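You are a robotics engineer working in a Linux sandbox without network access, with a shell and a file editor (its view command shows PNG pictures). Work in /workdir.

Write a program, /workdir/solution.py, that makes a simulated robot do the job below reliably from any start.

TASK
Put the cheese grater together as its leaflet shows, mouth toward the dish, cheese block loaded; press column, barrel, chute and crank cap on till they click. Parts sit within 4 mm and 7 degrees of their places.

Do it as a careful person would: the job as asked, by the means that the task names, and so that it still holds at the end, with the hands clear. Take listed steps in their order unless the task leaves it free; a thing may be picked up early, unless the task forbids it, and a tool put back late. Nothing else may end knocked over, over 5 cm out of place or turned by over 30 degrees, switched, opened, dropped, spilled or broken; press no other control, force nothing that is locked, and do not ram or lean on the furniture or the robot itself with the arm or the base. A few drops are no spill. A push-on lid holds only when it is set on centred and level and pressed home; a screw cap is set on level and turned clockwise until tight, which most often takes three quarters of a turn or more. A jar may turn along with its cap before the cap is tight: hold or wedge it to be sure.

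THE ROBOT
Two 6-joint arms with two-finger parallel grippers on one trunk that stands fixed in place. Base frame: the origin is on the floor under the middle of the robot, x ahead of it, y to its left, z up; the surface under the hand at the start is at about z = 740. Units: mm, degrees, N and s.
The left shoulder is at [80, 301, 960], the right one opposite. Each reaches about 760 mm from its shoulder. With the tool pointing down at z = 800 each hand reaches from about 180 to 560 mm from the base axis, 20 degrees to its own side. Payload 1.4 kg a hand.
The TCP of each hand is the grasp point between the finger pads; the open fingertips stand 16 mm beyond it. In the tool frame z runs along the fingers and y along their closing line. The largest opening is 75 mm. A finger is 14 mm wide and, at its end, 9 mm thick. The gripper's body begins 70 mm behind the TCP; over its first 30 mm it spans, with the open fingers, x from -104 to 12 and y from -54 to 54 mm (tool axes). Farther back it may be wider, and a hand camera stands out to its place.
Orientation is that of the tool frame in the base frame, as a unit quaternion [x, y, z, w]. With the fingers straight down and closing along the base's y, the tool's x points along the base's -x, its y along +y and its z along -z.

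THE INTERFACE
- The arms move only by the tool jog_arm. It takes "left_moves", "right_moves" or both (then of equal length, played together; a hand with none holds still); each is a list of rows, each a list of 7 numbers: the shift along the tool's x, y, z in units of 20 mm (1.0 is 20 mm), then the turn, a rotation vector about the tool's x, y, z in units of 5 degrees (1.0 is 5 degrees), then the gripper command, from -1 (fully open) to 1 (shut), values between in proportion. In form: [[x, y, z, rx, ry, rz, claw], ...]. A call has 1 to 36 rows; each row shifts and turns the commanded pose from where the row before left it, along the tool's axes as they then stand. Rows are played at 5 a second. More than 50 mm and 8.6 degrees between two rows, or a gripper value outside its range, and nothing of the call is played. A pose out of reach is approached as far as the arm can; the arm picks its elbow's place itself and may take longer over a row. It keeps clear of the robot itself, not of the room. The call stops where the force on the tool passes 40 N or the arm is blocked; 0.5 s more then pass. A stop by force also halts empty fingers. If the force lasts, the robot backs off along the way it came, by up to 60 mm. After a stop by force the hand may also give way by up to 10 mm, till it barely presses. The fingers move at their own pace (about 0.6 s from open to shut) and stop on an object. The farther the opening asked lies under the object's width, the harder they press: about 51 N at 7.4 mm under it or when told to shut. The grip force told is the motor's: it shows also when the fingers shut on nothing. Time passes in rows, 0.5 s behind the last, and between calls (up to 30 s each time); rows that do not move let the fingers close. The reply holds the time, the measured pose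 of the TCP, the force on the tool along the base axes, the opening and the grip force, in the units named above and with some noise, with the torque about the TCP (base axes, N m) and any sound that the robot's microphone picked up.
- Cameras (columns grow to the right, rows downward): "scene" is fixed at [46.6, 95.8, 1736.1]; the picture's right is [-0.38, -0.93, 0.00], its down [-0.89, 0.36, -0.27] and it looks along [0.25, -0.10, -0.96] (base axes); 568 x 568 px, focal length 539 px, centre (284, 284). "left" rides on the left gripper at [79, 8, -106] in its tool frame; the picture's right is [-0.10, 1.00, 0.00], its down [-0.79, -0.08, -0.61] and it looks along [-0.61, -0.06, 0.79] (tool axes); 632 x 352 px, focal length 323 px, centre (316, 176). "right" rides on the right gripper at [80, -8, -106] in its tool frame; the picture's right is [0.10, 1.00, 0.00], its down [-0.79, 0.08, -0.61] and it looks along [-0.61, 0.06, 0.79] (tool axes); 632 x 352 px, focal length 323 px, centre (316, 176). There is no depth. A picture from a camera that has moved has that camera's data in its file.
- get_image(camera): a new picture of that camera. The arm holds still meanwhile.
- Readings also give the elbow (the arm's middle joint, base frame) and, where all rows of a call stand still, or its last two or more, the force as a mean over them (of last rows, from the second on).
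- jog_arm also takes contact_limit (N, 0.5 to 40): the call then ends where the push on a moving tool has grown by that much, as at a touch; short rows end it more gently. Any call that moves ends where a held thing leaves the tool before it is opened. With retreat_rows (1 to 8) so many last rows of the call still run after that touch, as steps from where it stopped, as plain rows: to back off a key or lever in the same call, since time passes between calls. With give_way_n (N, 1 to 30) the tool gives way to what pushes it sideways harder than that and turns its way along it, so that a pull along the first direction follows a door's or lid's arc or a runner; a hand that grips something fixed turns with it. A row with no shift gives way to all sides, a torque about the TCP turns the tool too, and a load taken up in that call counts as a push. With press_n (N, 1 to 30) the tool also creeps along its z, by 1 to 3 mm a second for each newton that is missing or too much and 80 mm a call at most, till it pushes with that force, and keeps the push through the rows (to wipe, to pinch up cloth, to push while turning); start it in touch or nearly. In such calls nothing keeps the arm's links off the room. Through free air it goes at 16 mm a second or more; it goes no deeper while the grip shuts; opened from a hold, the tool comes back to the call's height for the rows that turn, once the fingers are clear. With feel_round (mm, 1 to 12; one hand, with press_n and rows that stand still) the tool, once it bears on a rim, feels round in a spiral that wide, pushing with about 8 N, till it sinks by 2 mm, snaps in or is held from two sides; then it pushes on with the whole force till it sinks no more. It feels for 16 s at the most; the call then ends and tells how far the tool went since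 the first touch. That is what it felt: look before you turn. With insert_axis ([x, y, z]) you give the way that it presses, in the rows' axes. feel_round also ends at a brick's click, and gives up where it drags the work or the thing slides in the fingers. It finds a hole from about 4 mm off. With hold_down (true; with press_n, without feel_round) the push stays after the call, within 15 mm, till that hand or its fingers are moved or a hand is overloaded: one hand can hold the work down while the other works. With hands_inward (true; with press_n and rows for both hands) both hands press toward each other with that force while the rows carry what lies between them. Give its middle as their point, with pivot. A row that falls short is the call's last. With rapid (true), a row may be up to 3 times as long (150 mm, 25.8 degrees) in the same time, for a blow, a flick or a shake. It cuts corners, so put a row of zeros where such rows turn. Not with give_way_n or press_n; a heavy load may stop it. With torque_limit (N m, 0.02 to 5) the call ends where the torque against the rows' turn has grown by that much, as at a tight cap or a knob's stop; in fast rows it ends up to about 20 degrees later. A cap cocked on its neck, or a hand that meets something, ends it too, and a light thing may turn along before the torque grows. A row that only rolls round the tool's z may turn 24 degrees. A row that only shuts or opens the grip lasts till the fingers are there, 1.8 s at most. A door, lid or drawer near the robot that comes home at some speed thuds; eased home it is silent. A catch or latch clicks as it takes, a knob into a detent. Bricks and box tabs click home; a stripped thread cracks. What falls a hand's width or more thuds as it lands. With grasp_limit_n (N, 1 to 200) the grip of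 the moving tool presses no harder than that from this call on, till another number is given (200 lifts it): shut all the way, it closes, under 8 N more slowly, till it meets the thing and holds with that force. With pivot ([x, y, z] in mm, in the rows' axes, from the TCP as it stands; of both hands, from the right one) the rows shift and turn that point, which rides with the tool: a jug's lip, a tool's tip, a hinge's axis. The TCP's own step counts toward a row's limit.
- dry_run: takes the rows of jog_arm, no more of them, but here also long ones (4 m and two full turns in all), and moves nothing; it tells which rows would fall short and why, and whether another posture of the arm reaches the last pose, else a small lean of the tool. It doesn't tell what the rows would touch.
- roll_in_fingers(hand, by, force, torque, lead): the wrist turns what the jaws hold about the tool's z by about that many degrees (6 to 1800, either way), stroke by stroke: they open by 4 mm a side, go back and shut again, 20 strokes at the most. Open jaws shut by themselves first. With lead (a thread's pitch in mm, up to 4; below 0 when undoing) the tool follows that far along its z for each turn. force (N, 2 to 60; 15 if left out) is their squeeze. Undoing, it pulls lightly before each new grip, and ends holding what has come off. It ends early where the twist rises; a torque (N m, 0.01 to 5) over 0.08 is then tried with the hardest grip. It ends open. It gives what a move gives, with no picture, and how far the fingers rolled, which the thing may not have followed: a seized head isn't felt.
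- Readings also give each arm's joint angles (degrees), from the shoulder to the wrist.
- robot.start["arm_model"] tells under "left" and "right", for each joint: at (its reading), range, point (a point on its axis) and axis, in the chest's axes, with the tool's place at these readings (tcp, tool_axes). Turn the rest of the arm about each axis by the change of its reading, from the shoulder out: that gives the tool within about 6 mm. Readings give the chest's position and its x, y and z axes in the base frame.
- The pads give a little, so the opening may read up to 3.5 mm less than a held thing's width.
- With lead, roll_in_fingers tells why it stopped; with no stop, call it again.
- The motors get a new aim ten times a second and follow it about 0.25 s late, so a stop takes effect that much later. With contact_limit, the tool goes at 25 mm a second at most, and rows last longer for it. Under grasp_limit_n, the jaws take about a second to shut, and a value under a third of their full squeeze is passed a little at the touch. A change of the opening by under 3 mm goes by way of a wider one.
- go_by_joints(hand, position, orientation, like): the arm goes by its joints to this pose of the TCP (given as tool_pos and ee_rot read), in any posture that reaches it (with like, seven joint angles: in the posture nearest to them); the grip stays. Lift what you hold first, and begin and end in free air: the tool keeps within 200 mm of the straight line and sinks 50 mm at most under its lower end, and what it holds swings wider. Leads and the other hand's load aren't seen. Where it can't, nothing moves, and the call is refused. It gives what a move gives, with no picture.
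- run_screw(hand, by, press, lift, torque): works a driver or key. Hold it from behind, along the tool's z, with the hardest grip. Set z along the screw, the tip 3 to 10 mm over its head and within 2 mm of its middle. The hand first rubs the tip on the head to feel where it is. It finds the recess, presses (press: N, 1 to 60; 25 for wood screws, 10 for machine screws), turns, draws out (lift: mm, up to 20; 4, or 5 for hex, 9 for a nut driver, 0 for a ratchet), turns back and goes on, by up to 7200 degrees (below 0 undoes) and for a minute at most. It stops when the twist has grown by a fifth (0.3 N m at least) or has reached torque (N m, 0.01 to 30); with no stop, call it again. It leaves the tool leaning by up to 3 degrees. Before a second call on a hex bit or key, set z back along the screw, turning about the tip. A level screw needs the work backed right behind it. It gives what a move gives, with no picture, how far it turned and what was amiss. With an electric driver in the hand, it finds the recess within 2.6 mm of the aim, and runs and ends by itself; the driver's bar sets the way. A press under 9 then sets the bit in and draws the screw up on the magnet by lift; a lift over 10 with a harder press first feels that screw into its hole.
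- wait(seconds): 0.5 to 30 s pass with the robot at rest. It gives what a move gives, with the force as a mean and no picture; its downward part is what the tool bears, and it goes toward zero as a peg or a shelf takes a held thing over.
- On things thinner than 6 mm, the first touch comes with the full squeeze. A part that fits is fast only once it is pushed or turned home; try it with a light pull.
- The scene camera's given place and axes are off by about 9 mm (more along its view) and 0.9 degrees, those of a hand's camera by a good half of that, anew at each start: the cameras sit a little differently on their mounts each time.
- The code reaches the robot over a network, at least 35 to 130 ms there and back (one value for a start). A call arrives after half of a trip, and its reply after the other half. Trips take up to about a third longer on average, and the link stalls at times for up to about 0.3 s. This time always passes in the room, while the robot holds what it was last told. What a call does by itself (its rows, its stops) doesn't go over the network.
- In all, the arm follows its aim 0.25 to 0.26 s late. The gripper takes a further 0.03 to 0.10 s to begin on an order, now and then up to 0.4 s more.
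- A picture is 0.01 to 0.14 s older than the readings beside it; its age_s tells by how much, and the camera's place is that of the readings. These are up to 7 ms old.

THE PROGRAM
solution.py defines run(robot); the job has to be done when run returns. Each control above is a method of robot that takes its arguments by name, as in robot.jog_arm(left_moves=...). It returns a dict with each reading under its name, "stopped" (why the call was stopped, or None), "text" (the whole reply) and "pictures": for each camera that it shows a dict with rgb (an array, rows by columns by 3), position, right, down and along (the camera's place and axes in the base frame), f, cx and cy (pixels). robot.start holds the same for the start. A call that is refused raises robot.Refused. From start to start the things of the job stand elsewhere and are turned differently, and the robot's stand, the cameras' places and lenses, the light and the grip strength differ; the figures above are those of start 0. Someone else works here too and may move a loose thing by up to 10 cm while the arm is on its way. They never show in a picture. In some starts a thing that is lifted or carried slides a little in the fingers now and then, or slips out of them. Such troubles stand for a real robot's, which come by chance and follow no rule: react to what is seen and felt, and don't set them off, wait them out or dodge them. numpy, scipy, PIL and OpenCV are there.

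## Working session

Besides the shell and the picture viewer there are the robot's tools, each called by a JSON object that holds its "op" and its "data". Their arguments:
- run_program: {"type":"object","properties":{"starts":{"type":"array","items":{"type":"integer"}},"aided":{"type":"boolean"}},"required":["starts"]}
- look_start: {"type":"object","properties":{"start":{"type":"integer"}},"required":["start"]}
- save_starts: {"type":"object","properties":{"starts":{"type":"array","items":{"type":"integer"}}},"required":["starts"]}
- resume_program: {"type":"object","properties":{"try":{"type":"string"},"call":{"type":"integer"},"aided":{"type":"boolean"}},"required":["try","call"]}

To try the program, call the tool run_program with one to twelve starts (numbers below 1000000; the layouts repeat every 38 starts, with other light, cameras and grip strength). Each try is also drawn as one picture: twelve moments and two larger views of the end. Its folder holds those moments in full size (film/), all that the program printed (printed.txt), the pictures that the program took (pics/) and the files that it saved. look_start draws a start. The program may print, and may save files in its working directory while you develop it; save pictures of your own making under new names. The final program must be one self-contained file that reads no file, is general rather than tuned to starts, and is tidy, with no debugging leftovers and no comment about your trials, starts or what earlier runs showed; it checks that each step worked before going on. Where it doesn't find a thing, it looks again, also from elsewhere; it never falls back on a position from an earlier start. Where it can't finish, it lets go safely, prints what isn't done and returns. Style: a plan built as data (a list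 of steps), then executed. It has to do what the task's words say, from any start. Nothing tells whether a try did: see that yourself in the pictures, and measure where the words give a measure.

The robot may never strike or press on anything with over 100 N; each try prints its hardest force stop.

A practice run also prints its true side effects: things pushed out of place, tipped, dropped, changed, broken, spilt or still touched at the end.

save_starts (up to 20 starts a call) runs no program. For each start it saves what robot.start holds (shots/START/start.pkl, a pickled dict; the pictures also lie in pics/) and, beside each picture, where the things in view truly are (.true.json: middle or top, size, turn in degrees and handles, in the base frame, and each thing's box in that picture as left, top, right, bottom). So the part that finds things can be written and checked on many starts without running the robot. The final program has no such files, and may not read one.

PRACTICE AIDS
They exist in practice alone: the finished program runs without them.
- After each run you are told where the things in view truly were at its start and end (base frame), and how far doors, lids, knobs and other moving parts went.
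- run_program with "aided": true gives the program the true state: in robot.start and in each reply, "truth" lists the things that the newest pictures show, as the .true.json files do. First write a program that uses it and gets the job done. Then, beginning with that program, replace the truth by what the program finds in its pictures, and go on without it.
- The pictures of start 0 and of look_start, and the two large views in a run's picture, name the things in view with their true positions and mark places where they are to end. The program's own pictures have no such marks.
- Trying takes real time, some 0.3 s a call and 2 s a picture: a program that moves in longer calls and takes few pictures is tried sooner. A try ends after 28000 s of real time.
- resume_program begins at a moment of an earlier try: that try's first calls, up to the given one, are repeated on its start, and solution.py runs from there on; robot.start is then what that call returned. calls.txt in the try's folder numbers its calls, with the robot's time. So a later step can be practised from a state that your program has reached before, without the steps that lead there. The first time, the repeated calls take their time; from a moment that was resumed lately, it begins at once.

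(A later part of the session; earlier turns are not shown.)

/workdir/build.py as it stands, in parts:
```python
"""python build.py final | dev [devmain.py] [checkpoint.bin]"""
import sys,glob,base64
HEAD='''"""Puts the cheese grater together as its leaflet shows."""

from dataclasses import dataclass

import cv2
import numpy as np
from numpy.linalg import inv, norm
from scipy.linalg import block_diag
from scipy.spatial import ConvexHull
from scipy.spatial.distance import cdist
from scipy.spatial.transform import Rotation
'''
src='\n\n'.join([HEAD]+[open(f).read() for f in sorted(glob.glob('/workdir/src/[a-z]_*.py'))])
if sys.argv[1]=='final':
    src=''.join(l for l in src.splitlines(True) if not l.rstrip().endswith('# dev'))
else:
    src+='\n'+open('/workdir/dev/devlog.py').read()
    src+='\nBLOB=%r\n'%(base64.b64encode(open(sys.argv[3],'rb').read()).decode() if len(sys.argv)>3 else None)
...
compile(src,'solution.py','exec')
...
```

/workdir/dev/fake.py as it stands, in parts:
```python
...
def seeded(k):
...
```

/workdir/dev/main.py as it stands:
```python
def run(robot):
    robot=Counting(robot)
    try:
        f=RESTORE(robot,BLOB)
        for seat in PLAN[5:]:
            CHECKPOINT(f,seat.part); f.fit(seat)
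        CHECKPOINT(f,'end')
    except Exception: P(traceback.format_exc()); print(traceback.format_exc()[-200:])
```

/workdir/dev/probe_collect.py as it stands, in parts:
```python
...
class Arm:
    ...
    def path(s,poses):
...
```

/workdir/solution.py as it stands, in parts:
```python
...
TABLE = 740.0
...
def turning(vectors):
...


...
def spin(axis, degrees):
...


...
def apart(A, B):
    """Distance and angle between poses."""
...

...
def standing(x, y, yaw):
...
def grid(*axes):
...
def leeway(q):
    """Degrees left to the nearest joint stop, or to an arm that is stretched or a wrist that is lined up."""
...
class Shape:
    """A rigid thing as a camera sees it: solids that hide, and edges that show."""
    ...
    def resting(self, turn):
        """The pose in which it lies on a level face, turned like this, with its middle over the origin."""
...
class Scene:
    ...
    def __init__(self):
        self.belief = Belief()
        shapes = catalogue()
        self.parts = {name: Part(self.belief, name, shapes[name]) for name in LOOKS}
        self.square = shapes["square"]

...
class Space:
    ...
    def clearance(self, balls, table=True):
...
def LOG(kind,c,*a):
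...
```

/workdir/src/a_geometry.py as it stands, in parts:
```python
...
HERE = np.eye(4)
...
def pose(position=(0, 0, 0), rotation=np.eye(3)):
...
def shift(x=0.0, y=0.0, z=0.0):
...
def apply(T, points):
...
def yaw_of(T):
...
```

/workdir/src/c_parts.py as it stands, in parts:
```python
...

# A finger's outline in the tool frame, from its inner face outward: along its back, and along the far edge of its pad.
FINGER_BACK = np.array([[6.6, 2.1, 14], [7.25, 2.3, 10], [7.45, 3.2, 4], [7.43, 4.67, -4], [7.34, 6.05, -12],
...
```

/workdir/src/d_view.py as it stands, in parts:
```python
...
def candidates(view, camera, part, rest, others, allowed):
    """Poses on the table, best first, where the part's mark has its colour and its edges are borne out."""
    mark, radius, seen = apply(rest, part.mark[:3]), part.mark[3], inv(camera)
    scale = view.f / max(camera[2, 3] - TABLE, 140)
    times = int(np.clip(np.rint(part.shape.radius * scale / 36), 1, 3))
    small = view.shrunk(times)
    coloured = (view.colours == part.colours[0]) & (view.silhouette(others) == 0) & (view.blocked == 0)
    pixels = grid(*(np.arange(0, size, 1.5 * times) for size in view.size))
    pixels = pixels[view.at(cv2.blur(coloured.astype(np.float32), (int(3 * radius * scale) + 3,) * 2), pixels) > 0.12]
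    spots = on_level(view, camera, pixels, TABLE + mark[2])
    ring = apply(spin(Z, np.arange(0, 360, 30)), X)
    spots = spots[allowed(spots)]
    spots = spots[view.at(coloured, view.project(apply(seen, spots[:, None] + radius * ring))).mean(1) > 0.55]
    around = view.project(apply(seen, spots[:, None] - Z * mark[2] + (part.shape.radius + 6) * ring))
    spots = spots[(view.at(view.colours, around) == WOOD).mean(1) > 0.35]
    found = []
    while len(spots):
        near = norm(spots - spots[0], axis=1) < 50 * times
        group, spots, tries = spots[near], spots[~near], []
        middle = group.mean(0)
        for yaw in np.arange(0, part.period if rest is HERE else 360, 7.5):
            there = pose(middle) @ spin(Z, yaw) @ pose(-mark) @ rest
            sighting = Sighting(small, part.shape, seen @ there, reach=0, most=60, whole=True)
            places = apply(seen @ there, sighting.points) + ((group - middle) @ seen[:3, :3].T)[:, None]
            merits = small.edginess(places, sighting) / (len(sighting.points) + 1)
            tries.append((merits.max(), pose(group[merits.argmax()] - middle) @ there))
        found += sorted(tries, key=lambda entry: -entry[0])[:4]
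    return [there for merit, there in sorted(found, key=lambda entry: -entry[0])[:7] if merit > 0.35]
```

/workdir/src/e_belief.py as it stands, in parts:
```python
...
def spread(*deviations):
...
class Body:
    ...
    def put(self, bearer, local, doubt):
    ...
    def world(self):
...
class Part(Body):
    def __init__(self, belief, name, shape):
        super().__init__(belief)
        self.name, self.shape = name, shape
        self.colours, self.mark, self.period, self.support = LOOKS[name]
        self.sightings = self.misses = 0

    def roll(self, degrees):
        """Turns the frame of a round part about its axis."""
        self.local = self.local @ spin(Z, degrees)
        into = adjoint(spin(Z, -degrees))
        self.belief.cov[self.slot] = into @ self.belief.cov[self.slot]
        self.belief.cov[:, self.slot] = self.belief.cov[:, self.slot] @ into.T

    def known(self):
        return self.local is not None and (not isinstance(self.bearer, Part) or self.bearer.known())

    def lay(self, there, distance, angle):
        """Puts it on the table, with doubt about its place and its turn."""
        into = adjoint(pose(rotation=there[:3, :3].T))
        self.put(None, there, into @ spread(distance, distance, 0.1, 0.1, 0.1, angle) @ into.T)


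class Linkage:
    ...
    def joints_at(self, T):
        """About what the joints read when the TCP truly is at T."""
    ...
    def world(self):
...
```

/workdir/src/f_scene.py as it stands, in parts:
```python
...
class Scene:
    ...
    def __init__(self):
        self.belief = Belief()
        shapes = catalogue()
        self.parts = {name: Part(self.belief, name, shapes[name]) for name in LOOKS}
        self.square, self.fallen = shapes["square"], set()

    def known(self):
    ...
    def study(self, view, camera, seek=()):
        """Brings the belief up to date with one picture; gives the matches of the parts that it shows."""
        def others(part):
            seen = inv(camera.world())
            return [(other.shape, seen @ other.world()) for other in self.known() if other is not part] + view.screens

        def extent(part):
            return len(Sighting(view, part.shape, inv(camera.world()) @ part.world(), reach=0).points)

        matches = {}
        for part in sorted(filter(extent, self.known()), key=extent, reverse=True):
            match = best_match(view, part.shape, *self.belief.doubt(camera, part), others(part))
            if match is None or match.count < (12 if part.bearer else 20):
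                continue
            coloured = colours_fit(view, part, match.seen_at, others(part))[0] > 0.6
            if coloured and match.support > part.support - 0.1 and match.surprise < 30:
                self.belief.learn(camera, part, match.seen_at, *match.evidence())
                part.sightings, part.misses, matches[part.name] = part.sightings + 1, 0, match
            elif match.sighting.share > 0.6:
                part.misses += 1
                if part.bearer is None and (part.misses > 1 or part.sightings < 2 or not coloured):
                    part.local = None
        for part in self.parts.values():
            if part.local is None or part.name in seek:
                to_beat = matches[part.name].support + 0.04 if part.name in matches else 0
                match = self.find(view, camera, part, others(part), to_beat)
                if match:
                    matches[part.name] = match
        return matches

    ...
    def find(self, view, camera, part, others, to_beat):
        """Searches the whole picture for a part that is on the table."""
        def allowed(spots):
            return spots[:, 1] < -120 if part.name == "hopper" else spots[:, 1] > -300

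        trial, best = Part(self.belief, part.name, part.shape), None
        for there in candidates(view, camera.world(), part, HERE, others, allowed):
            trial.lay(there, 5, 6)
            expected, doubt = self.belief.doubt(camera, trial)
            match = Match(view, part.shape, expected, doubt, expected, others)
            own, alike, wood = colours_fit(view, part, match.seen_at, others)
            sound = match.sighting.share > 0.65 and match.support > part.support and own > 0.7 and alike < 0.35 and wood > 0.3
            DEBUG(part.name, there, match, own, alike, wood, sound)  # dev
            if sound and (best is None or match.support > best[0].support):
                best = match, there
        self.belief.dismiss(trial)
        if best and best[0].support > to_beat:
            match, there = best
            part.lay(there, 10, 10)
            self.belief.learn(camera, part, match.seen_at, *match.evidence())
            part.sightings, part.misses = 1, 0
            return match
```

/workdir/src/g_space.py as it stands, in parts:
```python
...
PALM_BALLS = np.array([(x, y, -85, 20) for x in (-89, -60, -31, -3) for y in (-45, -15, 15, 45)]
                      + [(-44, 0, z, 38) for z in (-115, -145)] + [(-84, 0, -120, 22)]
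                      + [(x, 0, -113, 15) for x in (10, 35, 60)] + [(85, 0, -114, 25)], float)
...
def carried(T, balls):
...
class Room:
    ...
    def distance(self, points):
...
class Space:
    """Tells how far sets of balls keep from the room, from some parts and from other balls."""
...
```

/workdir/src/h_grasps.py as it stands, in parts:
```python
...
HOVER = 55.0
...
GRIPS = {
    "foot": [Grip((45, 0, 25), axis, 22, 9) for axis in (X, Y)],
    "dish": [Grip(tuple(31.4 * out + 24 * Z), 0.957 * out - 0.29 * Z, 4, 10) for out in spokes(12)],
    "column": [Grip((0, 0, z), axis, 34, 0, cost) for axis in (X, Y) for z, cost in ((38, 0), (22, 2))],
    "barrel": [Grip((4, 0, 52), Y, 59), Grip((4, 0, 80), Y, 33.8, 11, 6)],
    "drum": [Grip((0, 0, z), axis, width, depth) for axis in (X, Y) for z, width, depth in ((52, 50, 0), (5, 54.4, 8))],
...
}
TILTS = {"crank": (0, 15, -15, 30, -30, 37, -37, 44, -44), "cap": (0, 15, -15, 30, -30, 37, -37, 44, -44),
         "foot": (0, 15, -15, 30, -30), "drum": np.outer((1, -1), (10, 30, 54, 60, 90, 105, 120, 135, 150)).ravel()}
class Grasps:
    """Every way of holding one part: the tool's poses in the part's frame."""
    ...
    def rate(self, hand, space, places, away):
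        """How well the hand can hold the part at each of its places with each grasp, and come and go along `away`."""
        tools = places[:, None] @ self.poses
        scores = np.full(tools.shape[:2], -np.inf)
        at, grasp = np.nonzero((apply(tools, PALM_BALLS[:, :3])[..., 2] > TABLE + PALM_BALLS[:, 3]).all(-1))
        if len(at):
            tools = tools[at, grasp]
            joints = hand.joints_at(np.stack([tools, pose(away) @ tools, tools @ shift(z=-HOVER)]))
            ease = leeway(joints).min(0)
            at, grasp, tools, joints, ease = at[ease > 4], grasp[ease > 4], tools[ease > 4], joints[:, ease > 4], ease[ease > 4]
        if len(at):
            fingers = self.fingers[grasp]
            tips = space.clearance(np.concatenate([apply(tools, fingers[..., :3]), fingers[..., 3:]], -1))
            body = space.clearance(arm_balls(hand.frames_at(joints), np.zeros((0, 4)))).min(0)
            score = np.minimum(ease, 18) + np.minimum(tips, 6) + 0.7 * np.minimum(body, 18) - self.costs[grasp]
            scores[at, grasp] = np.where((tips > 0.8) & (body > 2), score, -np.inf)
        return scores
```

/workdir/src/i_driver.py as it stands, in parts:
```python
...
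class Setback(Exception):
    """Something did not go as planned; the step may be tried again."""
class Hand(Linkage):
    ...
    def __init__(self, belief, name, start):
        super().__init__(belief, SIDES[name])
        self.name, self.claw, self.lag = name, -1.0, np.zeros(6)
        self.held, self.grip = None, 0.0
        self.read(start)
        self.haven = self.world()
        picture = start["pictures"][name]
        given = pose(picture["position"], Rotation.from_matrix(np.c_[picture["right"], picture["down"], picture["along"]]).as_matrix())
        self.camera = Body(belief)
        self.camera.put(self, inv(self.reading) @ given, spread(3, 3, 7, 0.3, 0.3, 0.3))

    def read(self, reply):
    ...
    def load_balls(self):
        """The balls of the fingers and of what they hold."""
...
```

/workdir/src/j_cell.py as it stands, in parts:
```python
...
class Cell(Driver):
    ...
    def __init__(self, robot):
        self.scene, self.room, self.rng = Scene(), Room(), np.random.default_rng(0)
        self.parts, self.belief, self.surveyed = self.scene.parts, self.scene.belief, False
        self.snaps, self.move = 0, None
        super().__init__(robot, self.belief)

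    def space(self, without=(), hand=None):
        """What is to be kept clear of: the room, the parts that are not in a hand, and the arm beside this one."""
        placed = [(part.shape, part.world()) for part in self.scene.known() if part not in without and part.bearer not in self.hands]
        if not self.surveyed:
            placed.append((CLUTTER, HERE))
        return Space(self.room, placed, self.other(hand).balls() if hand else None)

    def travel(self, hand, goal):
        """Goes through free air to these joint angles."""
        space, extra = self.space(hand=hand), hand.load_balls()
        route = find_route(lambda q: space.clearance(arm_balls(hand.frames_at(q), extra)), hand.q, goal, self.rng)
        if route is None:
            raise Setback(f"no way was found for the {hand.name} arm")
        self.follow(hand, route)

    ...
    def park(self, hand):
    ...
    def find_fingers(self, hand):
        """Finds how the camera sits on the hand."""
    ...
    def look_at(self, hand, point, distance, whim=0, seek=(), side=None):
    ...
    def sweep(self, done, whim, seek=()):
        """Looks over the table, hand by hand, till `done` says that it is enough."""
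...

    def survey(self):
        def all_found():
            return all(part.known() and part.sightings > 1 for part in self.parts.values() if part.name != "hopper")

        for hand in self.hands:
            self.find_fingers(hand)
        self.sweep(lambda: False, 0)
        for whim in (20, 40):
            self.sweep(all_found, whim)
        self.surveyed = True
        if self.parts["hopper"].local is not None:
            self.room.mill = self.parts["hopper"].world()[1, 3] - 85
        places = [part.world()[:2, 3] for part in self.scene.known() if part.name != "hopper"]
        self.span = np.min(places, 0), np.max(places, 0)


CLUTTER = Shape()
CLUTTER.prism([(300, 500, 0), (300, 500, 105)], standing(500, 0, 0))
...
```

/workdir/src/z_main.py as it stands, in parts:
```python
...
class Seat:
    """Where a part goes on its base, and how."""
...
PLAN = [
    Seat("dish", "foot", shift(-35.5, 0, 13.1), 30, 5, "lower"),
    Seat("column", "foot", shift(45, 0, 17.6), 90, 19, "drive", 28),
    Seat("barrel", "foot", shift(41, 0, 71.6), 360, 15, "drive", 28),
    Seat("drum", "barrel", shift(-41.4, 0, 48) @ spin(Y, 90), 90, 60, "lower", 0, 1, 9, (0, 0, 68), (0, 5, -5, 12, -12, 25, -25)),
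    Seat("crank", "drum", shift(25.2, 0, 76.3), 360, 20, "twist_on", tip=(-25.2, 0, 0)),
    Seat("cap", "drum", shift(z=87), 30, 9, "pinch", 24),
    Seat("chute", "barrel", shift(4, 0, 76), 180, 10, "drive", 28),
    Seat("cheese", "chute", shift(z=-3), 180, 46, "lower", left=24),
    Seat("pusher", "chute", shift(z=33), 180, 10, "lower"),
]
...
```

```bash
cd /workdir && python - <<'E'
import re
p='src/z_main.py'; s=open(p).read()
s=s.replace('shift(z=87), 30, 9,','shift(z=86), 30, 10,').replace('shift(4, 0, 76), 180, 10,','shift(4, 0, 79.2), 180, 7,')
s=s.replace('Seat("cheese", "chute", shift(z=-3), 180, 46, "lower", left=24)','Seat("cheese", "chute", shift(z=-7.5), 180, 50.5, "lower", left=32)').replace('shift(z=33), 180, 10,','shift(z=28.5), 180, 14.5,')
open(p,'w').write(s)
p='src/h_grasps.py'; s=open(p).read()
s=s.replace('''            joints = hand.joints_at(np.stack([tools, pose(away) @ tools, tools @ shift(z=-HOVER)]))''','''            away = pose(np.broadcast_to(away, (len(places), 3))[at])
            joints = hand.joints_at(np.stack([tools, away @ tools, tools @ shift(z=-HOVER)]))''')
open(p,'w').write(s)
E
python build.py dev >/dev/null
cat > dev/site.py <<'E'
import sys; sys.path.insert(0,'/workdir/dev')
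from fake import *
def ease(f,stands,detail=False):
    room, built, out = Space(f.room, []), {"foot": HERE}, {}
    for seat in PLAN:
        built[seat.part]=built[seat.base]@seat.at
        jobs=[(seat.part,seat.depth-seat.left+25)]+[("flange",20)]*(seat.part=="drum")
        for name,far in jobs:
            g=f.grasps[name]; goal=built[seat.part]@shift(z=-seat.way*seat.left*(name!='flange'))
            balls=np.array([carried(T,np.vstack([fi,PALM_BALLS])) for T,fi in zip(goal@g.poses,g.fingers)])
            gaps=np.min([f.parts[n].shape.distance(apply(inv(at),balls[...,:3]))-balls[...,3] for n,at in built.items() if n!=seat.part],(0,2))
            places=stands@goal
            costs=seat.costs(g.poses)[0]*(name!='flange')+np.where(gaps>0.8,0,np.inf)
            out[name]=np.array([(g.rate(h,room,places,-seat.way*far*places[:,:3,2])-costs).max(1) for h in f.hands])
    return out
if __name__=='__main__':
    for k in range(38):
        f=seeded(k); T=f.parts['foot'].world(); t=time.time(); o=ease(f,T[None])
        print(k,T[:2,3].round(),round(yaw_of(T)),'wall',round(f.room.wall),' '.join(f"{n[:3]} {max(v[0,0],0):.0f}/{max(v[1,0],0):.0f}" for n,v in o.items()))
E
export OMP_NUM_THREADS=1 OPENBLAS_NUM_THREADS=1; mv dev/site.py dev/siting.py; time python dev/siting.py
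```

```text
0 [272. 101.] -90 wall 428 dis 37/37 col 37/37 bar 37/36 dru 37/37 fla 37/37 cra 0/37 cap 0/35 chu 36/36 che 37/37 pus 37/37
1 [399. 114.] -90 wall 478 dis 37/37 col 37/36 bar 36/35 dru 37/0 fla 37/0 cra 0/37 cap 0/36 chu 36/35 che 37/37 pus 37/35
2 [322.  68.] -89 wall 428 dis 37/37 col 37/37 bar 36/36 dru 37/37 fla 37/37 cra 0/37 cap 0/35 chu 36/36 che 37/37 pus 37/37
3 [306. 130.] -94 wall 478 dis 37/37 col 37/37 bar 37/36 dru 37/37 fla 37/30 cra 0/37 cap 0/36 chu 36/35 che 37/37 pus 37/37
4 [314.  23.] -70 wall 428 dis 37/37 col 37/37 bar 36/36 dru 37/37 fla 37/37 cra 0/37 cap 0/35 chu 36/36 che 37/37 pus 37/37
5 [309. 169.] 94 wall 478 dis 37/37 col 37/35 bar 37/33 dru 37/37 fla 37/37 cra 0/0 cap 0/0 chu 36/34 che 37/37 pus 37/34
6 [310. -11.] -90 wall 428 dis 37/37 col 37/37 bar 36/37 dru 37/37 fla 37/37 cra 0/37 cap 0/35 chu 35/36 che 37/37 pus 37/37
7 [465. 162.] -88 wall 478 dis 37/37 col 37/34 bar 36/33 dru 37/0 fla 37/0 cra 0/37 cap 0/36 chu 35/33 che 37/37 pus 37/34
8 [380. 102.] -52 wall 428 dis 37/37 col 37/36 bar 36/0 dru 37/0 fla 37/0 cra 0/26 cap 0/35 chu 36/35 che 37/37 pus 37/37
9 [400. 142.] 77 wall 428 dis 37/37 col 37/34 bar 37/33 dru 37/37 fla 37/37 cra 0/0 cap 0/0 chu 36/34 che 37/37 pus 37/34
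10 [393.  93.] -93 wall 478 dis 37/37 col 37/36 bar 36/36 dru 37/26 fla 37/0 cra 0/37 cap 0/36 chu 36/35 che 37/37 pus 37/35
11 [362.  20.] 79 wall 428 dis 37/37 col 37/36 bar 36/36 dru 37/37 fla 37/37 cra 37/0 cap 35/0 chu 36/35 che 37/37 pus 37/37
12 [396.  67.] -99 wall 428 dis 37/37 col 37/36 bar 36/36 dru 37/37 fla 37/28 cra 0/37 cap 0/36 chu 36/35 che 37/37 pus 37/37
13 [355. 120.] -90 wall 478 dis 37/37 col 37/36 bar 37/36 dru 37/28 fla 37/0 cra 0/37 cap 0/36 chu 36/35 che 37/37 pus 37/36
14 [382. 127.] 83 wall 528 dis 37/37 col 37/35 bar 37/33 dru 37/37 fla 37/37 cra 35/0 cap 35/0 chu 36/34 che 37/37 pus 37/34
15 [326.  96.] 83 wall 478 dis 37/37 col 37/36 bar 37/35 dru 37/37 fla 37/37 cra 37/0 cap 34/0 chu 36/35 che 37/37 pus 37/35
16 [491. 142.] 180 wall 428 dis 37/37 col 37/34 bar 36/31 dru 37/26 fla 37/0 cra 35/35 cap 33/33 chu 36/33 che 37/37 pus 37/34
17 [414. 147.] 99 wall 428 dis 37/37 col 37/34 bar 37/30 dru 37/37 fla 37/37 cra 0/0 cap 0/0 chu 36/33 che 37/37 pus 37/33
18 [338.  70.] 75 wall 428 dis 37/37 col 37/36 bar 37/35 dru 37/37 fla 37/37 cra 37/0 cap 34/0 chu 36/35 che 37/37 pus 37/37
19 [421. 177.] -20 wall 428 dis 37/37 col 37/34 bar 36/0 dru 37/26 fla 37/0 cra 0/0 cap 0/0 chu 36/33 che 37/37 pus 37/34
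20 [371. 138.] -79 wall 478 dis 37/37 col 37/36 bar 36/35 dru 37/0 fla 37/0 cra 0/37 cap 0/35 chu 36/35 che 37/37 pus 37/35
21 [396.  35.] 102 wall 428 dis 37/37 col 37/36 bar 36/35 dru 37/37 fla 37/37 cra 37/0 cap 35/0 chu 36/35 che 37/37 pus 37/35
22 [309. 225.] 98 wall 478 dis 37/37 col 37/34 bar 37/30 dru 37/37 fla 37/37 cra 0/0 cap 0/0 chu 36/33 che 37/37 pus 37/34
23 [340.  85.] -95 wall 478 dis 37/37 col 37/37 bar 36/36 dru 37/37 fla 37/37 cra 0/37 cap 0/35 chu 36/35 che 37/37 pus 37/37
24 [381. 138.] -91 wall 478 dis 37/37 col 37/36 bar 36/35 dru 37/0 fla 37/0 cra 0/37 cap 0/36 chu 36/35 che 37/37 pus 37/35
25 [368. 104.] 91 wall 428 dis 37/37 col 37/35 bar 37/35 dru 37/37 fla 37/37 cra 34/0 cap 29/0 chu 36/34 che 37/37 pus 37/35
26 [358.  47.] -95 wall 428 dis 37/37 col 37/37 bar 36/36 dru 37/37 fla 37/37 cra 0/37 cap 0/35 chu 36/35 che 37/37 pus 37/37
27 [391. 161.] -99 wall 478 dis 37/37 col 37/35 bar 37/35 dru 37/0 fla 37/0 cra 0/37 cap 0/36 chu 36/35 che 37/37 pus 37/35
28 [354.  47.] -121 wall 428 dis 37/37 col 37/37 bar 37/36 dru 37/37 fla 37/37 cra 0/34 cap 0/34 chu 36/36 che 37/37 pus 37/37
29 [309.  28.] -94 wall 428 dis 37/37 col 37/37 bar 36/36 dru 37/37 fla 37/37 cra 0/37 cap 0/35 chu 36/36 che 37/37 pus 37/37
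30 [288.  81.] 6 wall 428 dis 37/37 col 37/36 bar 37/36 dru 0/0 fla 0/0 cra 0/0 cap 0/0 chu 36/35 che 37/37 pus 37/35
31 [404.  93.] -95 wall 428 dis 37/37 col 37/36 bar 36/36 dru 37/0 fla 37/0 cra 0/37 cap 0/36 chu 36/35 che 37/37 pus 37/35
32 [369. 125.] -82 wall 478 dis 37/37 col 37/36 bar 36/35 dru 37/0 fla 37/0 cra 0/37 cap 0/35 chu 36/35 che 37/37 pus 37/35
33 [398. 178.] 74 wall 478 dis 37/37 col 37/34 bar 37/33 dru 37/37 fla 37/37 cra 0/0 cap 0/0 chu 36/33 che 37/37 pus 37/34
34 [279. 100.] -94 wall 428 dis 37/37 col 37/37 bar 37/36 dru 37/37 fla 37/37 cra 0/37 cap 0/35 chu 36/36 che 37/37 pus 37/37
35 [274.  78.] -95 wall 428 dis 37/37 col 37/37 bar 37/36 dru 37/37 fla 37/37 cra 0/37 cap 0/35 chu 36/36 che 37/37 pus 37/37
36 [389. 179.] -97 wall 528 dis 37/37 col 37/35 bar 37/35 dru 37/0 fla 37/0 cra 0/37 cap 0/36 chu 36/34 che 37/37 pus 37/35
37 [328. 100.] -93 wall 478 dis 37/37 col 37/37 bar 37/36 dru 37/37 fla 37/37 cra 0/37 cap 0/35 chu 36/35 che 37/37 pus 37/37
real	0m28.708s
user	0m26.381s
sys	0m2.188s
```

```bash
cd /workdir && cp -r src /tmp/src_019 && python - <<'E'
def sub(p,a,b,n=1):
    s=open(p).read(); assert a in s,(p,a); open(p,'w').write(s.replace(a,b) if n==0 else s.replace(a,b,n))
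sub('src/h_grasps.py','''            away = pose(np.broadcast_to(away, (len(places), 3))[at])
            joints = hand.joints_at(np.stack([tools, away @ tools, tools @ shift(z=-HOVER)]))''','''            joints = hand.joints_at(np.stack([tools, pose(away) @ tools, tools @ shift(z=-HOVER)]))''')
sub('src/h_grasps.py','axis, 22, 9) for','axis, 22, 12) for')
sub('src/h_grasps.py','''"cap": (0, 15, -15, 30, -30, 37, -37, 44, -44),''','''"cap": (0, 15, -15, 30, -30, 37, -37, 44, -44, 136, -136),''')
sub('src/c_parts.py','''# A finger's outline''','''# The turns (rotation vectors) by which each may come to lie when it is not upright.
TOPPLES = {
    "barrel": [(0, 90, 0), (0, -90, 0), (108, 0, 0), (-110, 0, 0), (180, 0, 0)],
    "drum": [(0, 92.2, 0)],
    "dish": [(180, 0, 0), (0, 72.5, 0)],
    "pusher": [(83.8, 0, 0), (0, 83.6, 0), (180, 0, 0)],
    "chute": [(90, 0, 0), (0, 90, 0), (180, 0, 0)],
    "column": [(0, 90, 0)],
    "cheese": [(90, 0, 0), (0, 90, 0)],
    "crank": [(90, 0, 0), (-90, 0, 0)],
    "cap": [(0, 90, 0), (180, 0, 0)],
}

# A finger's outline''')
sub('src/e_belief.py','''        self.sightings = self.misses = 0
''','''        self.sightings = self.misses = 0
        self.rests, self.last_place = [HERE], None

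    def lose(self, toppled=False):
        """Gives up its pose; from now on it may be found lying, if it has toppled."""
        if self.known():
            self.last_place = self.world()[:2, 3]
        self.bearer = self.local = None
        if toppled:
            self.rests = [HERE] + [self.shape.resting(pose(rotation=turning(turn))) for turn in TOPPLES.get(self.name, [])]
''')
sub('src/e_belief.py','''        self.put(None, there, into @ spread(distance, distance, 0.1, 0.1, 0.1, angle) @ into.T)''','''        tilt = 0.1 if there[2, 2] > 0.99 else 1.0
        self.put(None, there, into @ spread(distance, distance, 0.5 * tilt + 0.05, tilt, tilt, angle) @ into.T)''')
sub('src/f_scene.py','self.square, self.fallen = shapes["square"], set()','self.square = shapes["square"]')
sub('src/f_scene.py','''                    part.local = None
''','''                    part.lose()
''')
sub('src/f_scene.py','''        for there in candidates(view, camera.world(), part, HERE, others, allowed):''','''        for there in (there for rest in part.rests for there in candidates(view, camera.world(), part, rest, others, allowed)):''')
sub('src/d_view.py','''    mark, radius, seen = apply(rest, part.mark[:3]), part.mark[3], inv(camera)
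''','''    *mark, radius = part.mark if rest is HERE else np.multiply(part.mark, (1, 1, 0.6, 0.5))
    mark, seen = apply(rest, mark), inv(camera)
''')
sub('src/i_driver.py','self.held, self.grip = None, 0.0','self.held, self.move, self.grip = None, None, 0.0')
# cell
sub('src/j_cell.py','''        self.parts, self.belief, self.surveyed = self.scene.parts, self.scene.belief, False
        self.snaps, self.move = 0, None
''','''        self.parts, self.belief, self.span = self.scene.parts, self.scene.belief, None
''')
sub('src/j_cell.py','if not self.surveyed:','if self.span is None:')
sub('src/j_cell.py','''        space, extra = self.space(hand=hand), hand.load_balls()
''','''        if leeway(goal) < -8:
            raise Setback(f"the {hand.name} hand does not reach there")
        space, extra = self.space(hand=hand), hand.load_balls()
''')
s=open('src/j_cell.py').read()
a=s.index('    def survey(self):'); b=s.index('CLUTTER = Shape()')
s=s[:a]+'''    def loose(self):
        return [part for part in self.scene.known() if part.bearer is None and part.name not in ("foot", "hopper")]

    def missing(self):
        return [part for part in self.parts.values()
                if part.name != "hopper" and (part.local is None or part.bearer is None and part.sightings < 2)]

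    def parts_found(self):
        return self.span is not None and not self.missing()

    def find_parts(self):
        """Looks till every part has been seen twice: first where it last was, then all over the table."""
        if self.span is None:
            for hand in self.hands:
                self.find_fingers(hand)
            self.sweep(lambda: False, 0)
        for whim in (0, 20, 40):
            for part in self.missing() * 3:
                place = part.world()[:2, 3] if part.known() else part.last_place
                if part in self.missing() and place is not None:
                    hand = self.hands[int(place[1] < 60)]
                    self.park(self.other(hand))
                    self.look_at(hand, np.r_[place, TABLE], 320, 25)
            self.sweep(lambda: not self.missing(), whim + 10)
            for part in self.missing():
                if part.local is None and (whim or part.last_place is not None):
                    part.lose(toppled=True)
        if self.missing():
            raise Setback("not found: " + ", ".join(part.name for part in self.missing()))
        if self.span is None:
            places = [part.world()[:2, 3] for part in self.loose()]
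            self.span = np.min(places, 0), np.max(places, 0)
            if self.parts["hopper"].known():
                self.room.mill = self.parts["hopper"].world()[1, 3] - 85


'''+s[b:]
open('src/j_cell.py','w').write(s)
E
cat > src/k_planner.py <<'E'
# ---------------------------------------------------------------- choosing hands, grasps and stops

LIFT = 45 * Z


@dataclass
class Move:
    """One carry: which hand takes the part by which of its grasps, and to which goal or to which stop on the table."""
    hand: Hand
    grasps: Grasps
    index: int
    goal: int = None
    stop: np.ndarray = None

    def __post_init__(self):
        self.grasp, self.width, self.gap = (values[self.index] for values in (self.grasps.poses, self.grasps.widths, self.grasps.gaps))


def dragging(start, ends):
    """The poses along a straight drag over the table, to each of these ends."""
    ends = inv(start) @ ends
    shares = np.linspace(0, 1, 9)
    return start @ pose(ends[..., None, :3, 3] * shares[:, None]) @ spin(Z, yaw_of(ends)[..., None] * shares)


class Planner(Cell):
    STOP_COST = 7.0

    def __init__(self, robot):
        super().__init__(robot)
        self.grasps = {name: Grasps(name, self.parts.get(name, self.parts["drum"]).shape) for name in GRIPS}
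        self.reserved = []

    def stops(self, part):
        """Sets of poses at spots on the table that are well apart from each other and from the other things."""
        turns, radius = spin(Z, np.arange(0, 360, 20)), norm(part.shape.corners[:, :2], axis=1).max()
        rests = [turns[:5] if part.period == 1 else turns]
        for rest in [part.shape.resting(spin(Y, 92.2))] if part.name == "drum" else part.rests[1:]:
            rolls = np.arange(0, 360, {"cap": 18, "dish": 30, "drum": 90}.get(part.name, part.period))
            rests, radius = rests + [*(turns[:, None] @ rest @ spin(Z, rolls))], max(radius, 0.82 * part.shape.radius)
        spots = grid(*(np.arange(low, high + 1, 12) for low, high in zip(*self.span)), [TABLE + 8])
        room = self.space([part], also=self.reserved).clearance(np.c_[spots, np.full(len(spots), radius)][:, None], table=False)
        room -= 0.01 * norm(spots[:, :2] - (400, 60), axis=1)
        while room.max() > 6:
            spot = spots[room.argmax()]
            room[norm(spots - spot, axis=1) < 42] = 0
            yield standing(*spot[:2], 0) @ np.vstack(rests)

    def choose(self, part, lift, goals, away, costs, without=()):
        """The first carry on the best way of the part to one of these poses, if need be by way of the table."""
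        grasps, space = self.grasps[part.name], self.space([part, *without])

        def rate(places, away):
            return np.hstack([grasps.rate(hand, space, places, away) for hand in self.hands])

        def weaker(a, b):
            return 0.8 * np.minimum(a, b) + 0.1 * (a + b)

        taking, ending = rate(part.world()[None], lift)[0], rate(goals, away) - np.tile(costs, 2)
        enough = weaker(taking.max(), ending.max()) - self.STOP_COST - 2
        scores = weaker(taking, ending.max(0))
        stops, stopping = [HERE], np.full((1, len(scores)), -np.inf)
        onward = stopping
        for tried, places in enumerate(self.stops(part)):
            if scores.max() >= enough - 0.7 * tried:
                break
            stops, stopping, worth = [*stops, *places], np.vstack([stopping, rate(places, LIFT)]), ending.max(0)
            for _ in range(3):
                onward = weaker(stopping, weaker(stopping, worth).max(1, keepdims=True)) - self.STOP_COST
                worth = np.maximum(worth, onward.max(0))
            scores = weaker(taking, worth)
        best = (scores + self.restlessness * self.rng.random(len(scores))).argmax()
        LOG("choose", self, part, taking, ending, stops, scores)  # dev
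        if scores[best] == -np.inf:
            return None
        side, index = divmod(best, len(grasps.poses))
        if ending[:, best].max() >= onward[:, best].max():
            return Move(self.hands[side], grasps, index, goal=ending[:, best].argmax())
        return Move(self.hands[side], grasps, index, stop=stops[onward[:, best].argmax()])

    def ease(self, stand):
        """How well one hand could work at the crank and the other at the mouth, with the foot standing so."""
        built = {"foot": stand}
        for seat in SEATS:
            built[seat.part] = built[seat.base] @ seat.at
        built["flange"], axis = built["drum"], built["drum"][:3, 2]
        space = Space(self.room, [(self.parts[name].shape, built[name]) for name in ("foot", "dish", "column", "barrel")])

        def rate(name, hand, away):
            return self.grasps[name].rate(hand, space, built[name][None], away * axis).max()

        best = -np.inf
        for hand in self.hands:
            if (crank := rate("crank", hand, 45)) > 0:
                other = self.other(hand)
                best = max(best, min(crank, rate("cap", hand, 35), rate("flange", other, -20), rate("drum", other, -80)))
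        return best

    def choose_stand(self):
        """The shortest drag of the foot to where the work is easy, and the loose parts that are in its way."""
        foot, grasps, loose = self.parts["foot"], self.grasps["foot"], self.loose()
        start = foot.world()
        yaws = [yaw_of(start), *grid((90, -90), (0, 12, -12, 24, -24)).sum(1)]
        x, y, yaw = grid(np.arange(260, 480, 20), np.arange(-60, 200, 20), yaws).T
        ways = dragging(start, standing(x, y, yaw))
        corners = apply(ways, foot.shape.corners[foot.shape.corners[:, 2] < 1])
        clear = (self.room.distance(corners) > 25) & (corners[..., 1] > self.room.mill + 185)
        into = inv(ways)
        hit = np.array([foot.shape.distance(apply(into, np.r_[apply(part.world(), part.shape.middle)[:2], TABLE + 5])).min(1)
                        < norm(part.shape.corners[:, :2], axis=1).max() + 10 for part in loose]).T
        costs = np.add(*apart(start, ways[:, -1])) + 70 * hit.sum(1)
        for k in sorted(np.flatnonzero(clear[:, -1].all(1)), key=costs.__getitem__):
            if self.ease(ways[k, -1]) > 32:
                blockers = list(compress(loose, hit[k]))
                space = self.space([foot, *blockers, self.parts["dish"]] if self.parts["dish"].bearer else [foot, *blockers])
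                scores = np.array([grasps.rate(hand, space, ways[k], 0 * Z).min(0) for hand in self.hands])
                if scores.max() > 15:
                    side, index = np.unravel_index(scores.argmax(), scores.shape)
                    return Move(self.hands[side], grasps, index), ways[k], blockers
        raise Setback("no better place was found for the foot")
E
python - <<'E'
def sub(p,a,b,n=1):
    s=open(p).read(); assert a in s,(p,a); open(p,'w').write(s.replace(a,b) if n==0 else s.replace(a,b,n))
import os; os.chdir('/workdir')
sub('src/j_cell.py','def space(self, without=(), hand=None):','def space(self, without=(), hand=None, also=()):')
sub('src/j_cell.py','return Space(self.room, placed, self','return Space(self.room, [*placed, *also], self')
sub('src/k_planner.py','self.reserved = []','self.reserved, self.restlessness = [], 0.0')
E
cat build.py; grep -n "" src/*head* 2>/dev/null | head; head -20 solution.py; cat runs/008*/printed.txt | head -40
```

```text
"""python build.py final | dev [devmain.py] [checkpoint.bin]"""
import sys,glob,base64
HEAD='''"""Puts the cheese grater together as its leaflet shows."""

from dataclasses import dataclass

import cv2
import numpy as np
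from numpy.linalg import inv, norm
from scipy.linalg import block_diag
from scipy.spatial import ConvexHull
from scipy.spatial.distance import cdist
from scipy.spatial.transform import Rotation
'''
src='\n\n'.join([HEAD]+[open(f).read() for f in sorted(glob.glob('/workdir/src/[a-z]_*.py'))])
if sys.argv[1]=='final':
    src=''.join(l for l in src.splitlines(True) if not l.rstrip().endswith('# dev'))
else:
    src+='\n'+open('/workdir/dev/devlog.py').read()
    src+='\nBLOB=%r\n'%(base64.b64encode(open(sys.argv[3],'rb').read()).decode() if len(sys.argv)>3 else None)
    src+=open(sys.argv[2] if len(sys.argv)>2 else '/workdir/dev/main.py').read()
compile(src,'solution.py','exec')
open('/workdir/solution.py','w').write(src)
print(len(src.splitlines()),'lines')
"""Puts the cheese grater together as its leaflet shows."""

from dataclasses import dataclass

import cv2
import numpy as np
from numpy.linalg import inv, norm
from scipy.linalg import block_diag
from scipy.spatial import ConvexHull
from scipy.spatial.distance import cdist
from scipy.spatial.transform import Rotation


# ---------------------------------------------------------------- poses
# A pose is a 4 x 4 matrix; a step is a shift (mm) and a rotation vector (degrees).

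X, Y, Z = np.eye(3)
HERE = np.eye(4)
DOWN = np.diag([-1.0, 1.0, -1.0, 1.0])
TABLE = 740.0
left t 2.4 cmd [280.  58. 880.] err [-1.9  1.   2.8] rot [-0.08  0.48  1.03] F [0.1, -0.6, 0.7] q [ 50.1  24.   97.8  58.5  89.5 -18.9] gap 75.1 None
left t 3.4 cmd [280.  58. 820.] err [-2.8  2.   0.6] rot [ 0.66  0.94 -0.21] F [-1.6, -0.5, 2.2] q [ 50.3  30.  104.3  46.8  89.7 -19.9] gap 75.1 None
left t 6.3 cmd [280.  58. 750.] err [ 2.2 -3.  26.7] rot [-0.25  0.04 -0.46] F [0.5, -1.4, 2.9] q [ 50.3  35.6 106.7  37.6  89.8 -20.2] gap 75.1 stopped in row 2 (left hand): the force on the tool changed by as much as was asked; the commanded pose now lies on the row's line, as far along as the tool got
time_s: 6.3
left_tool_pos: [282.2, 55.0, 776.7]
left_ee_rot: [0.577, 0.817, -0.002, 0.001]
left_contact_force: [0.5, -1.4, 2.9]
left_wrist_torque: [-0.1, 0.19, 0.02]
left_finger_gap: 75.1
left_grasp_force: 0.0
left_joint angles: [50.3, 35.6, 0.0, 106.7, 37.6, 89.8, -20.2]
left_elbow: [169.3, 167.3, 1174.2]
right_tool_pos: [301.2, -388.4, 960.3]
right_ee_rot: [0.005, 1.0, -0.003, -0.006]
right_contact_force: [0.5, -0.2, -0.3]
right_wrist_torque: [0.02, 0.03, 0.0]
right_finger_gap: 75.0
right_grasp_force: 0.0
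right_joint angles: [-17.0, 6.4, 0.0, 102.4, 71.7, 90.6, -16.3]
right_elbow: [106.6, -315.0, 1222.0]
left joints allow a turn about the tool's z of: [100.0, -140.0]
chest position: [0.1, -0.1, 959.9]
chest axes: [[1.0, 0.0, 0.0], [0.0, 1.0, 0.0], [0.0, 0.0, 1.0]]
stopped in row 2 (left hand): the force on the tool changed by as much as was asked; the commanded pose now lies on the row's line, as far along as the tool got
left t 7.0 cmd [282.2  55.  780.7] err [ 0.   0.3 -2.5] rot [-0.09  0.07 -0.46] F [-0.9, 0.2, -2.4] q [ 50.3  35.6 106.5  38.   89.9 -20.1] gap 75.1 None
free [0.1, 0.4, -1.4]
left t 10.5 cmd [282.2  55.  776.7] err [-7.  -1.9  1.9] rot [-0.78  2.08 -1.2 ] F [-0.7, -1.7, -0.1] q [ 50.6  35.5 106.5  38.7  87.9 -20.7] gap 24.7 None
left t 12.2 cmd [275.2  53.1 803.6] err [ 8.7  2.  -6.3] rot [ 0.79 -2.42 -0.82] F [2.1, 2.4, -15.3] q [ 50.5  33.1 105.3  41.4  90.2 -21.5] gap 22.8 None
held [2.5, 1.6, -14.1]
left t 16.9 cmd [320.2  13.1 803.6] err [-12.    5.5   3.4] rot [0.59 2.34 6.45] F [-6.4, 6.4, -9.8] q [ 52.2  40.9  89.4  53.1  86.8 -47.7] gap 22.0 None
left t 19.1 cmd [308.2  18.6 772. ] err [-2.2 -5.7  9.9] rot [-0.94  0.73 -0.69] F [-1.5, -0.4, -2.2] q [ 52.5  43.8  90.5  48.8  85.7 -48.1] gap 22.1 stopped in row 1 (left hand): the force on the tool changed by as much as was asked; the commanded pose now lies on the row's line, as far along as the tool got
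left t 22.7 cmd [308.2  18.6 907. ] err [ 2.3 -5.2 -2.1] rot [-1.59 -0.27 -0.51] F [0.6, -0.6, -0.8] q [ 52.2  34.   77.3  70.7  86.3 -48.2] gap 74.8 None
time_s: 22.7
left_tool_pos: [310.5, 13.4, 904.9]
left_ee_rot: [0.767, 0.64, -0.033, -0.019]
left_contact_force: [0.6, -0.6, -0.8]
left_wrist_torque: [-0.1, -0.03, 0.0]
left_finger_gap: 74.8
left_grasp_force: 0.1
left_joint angles: [52.2, 34.0, 0.0, 77.3, 70.7, 86.3, -48.2]
```

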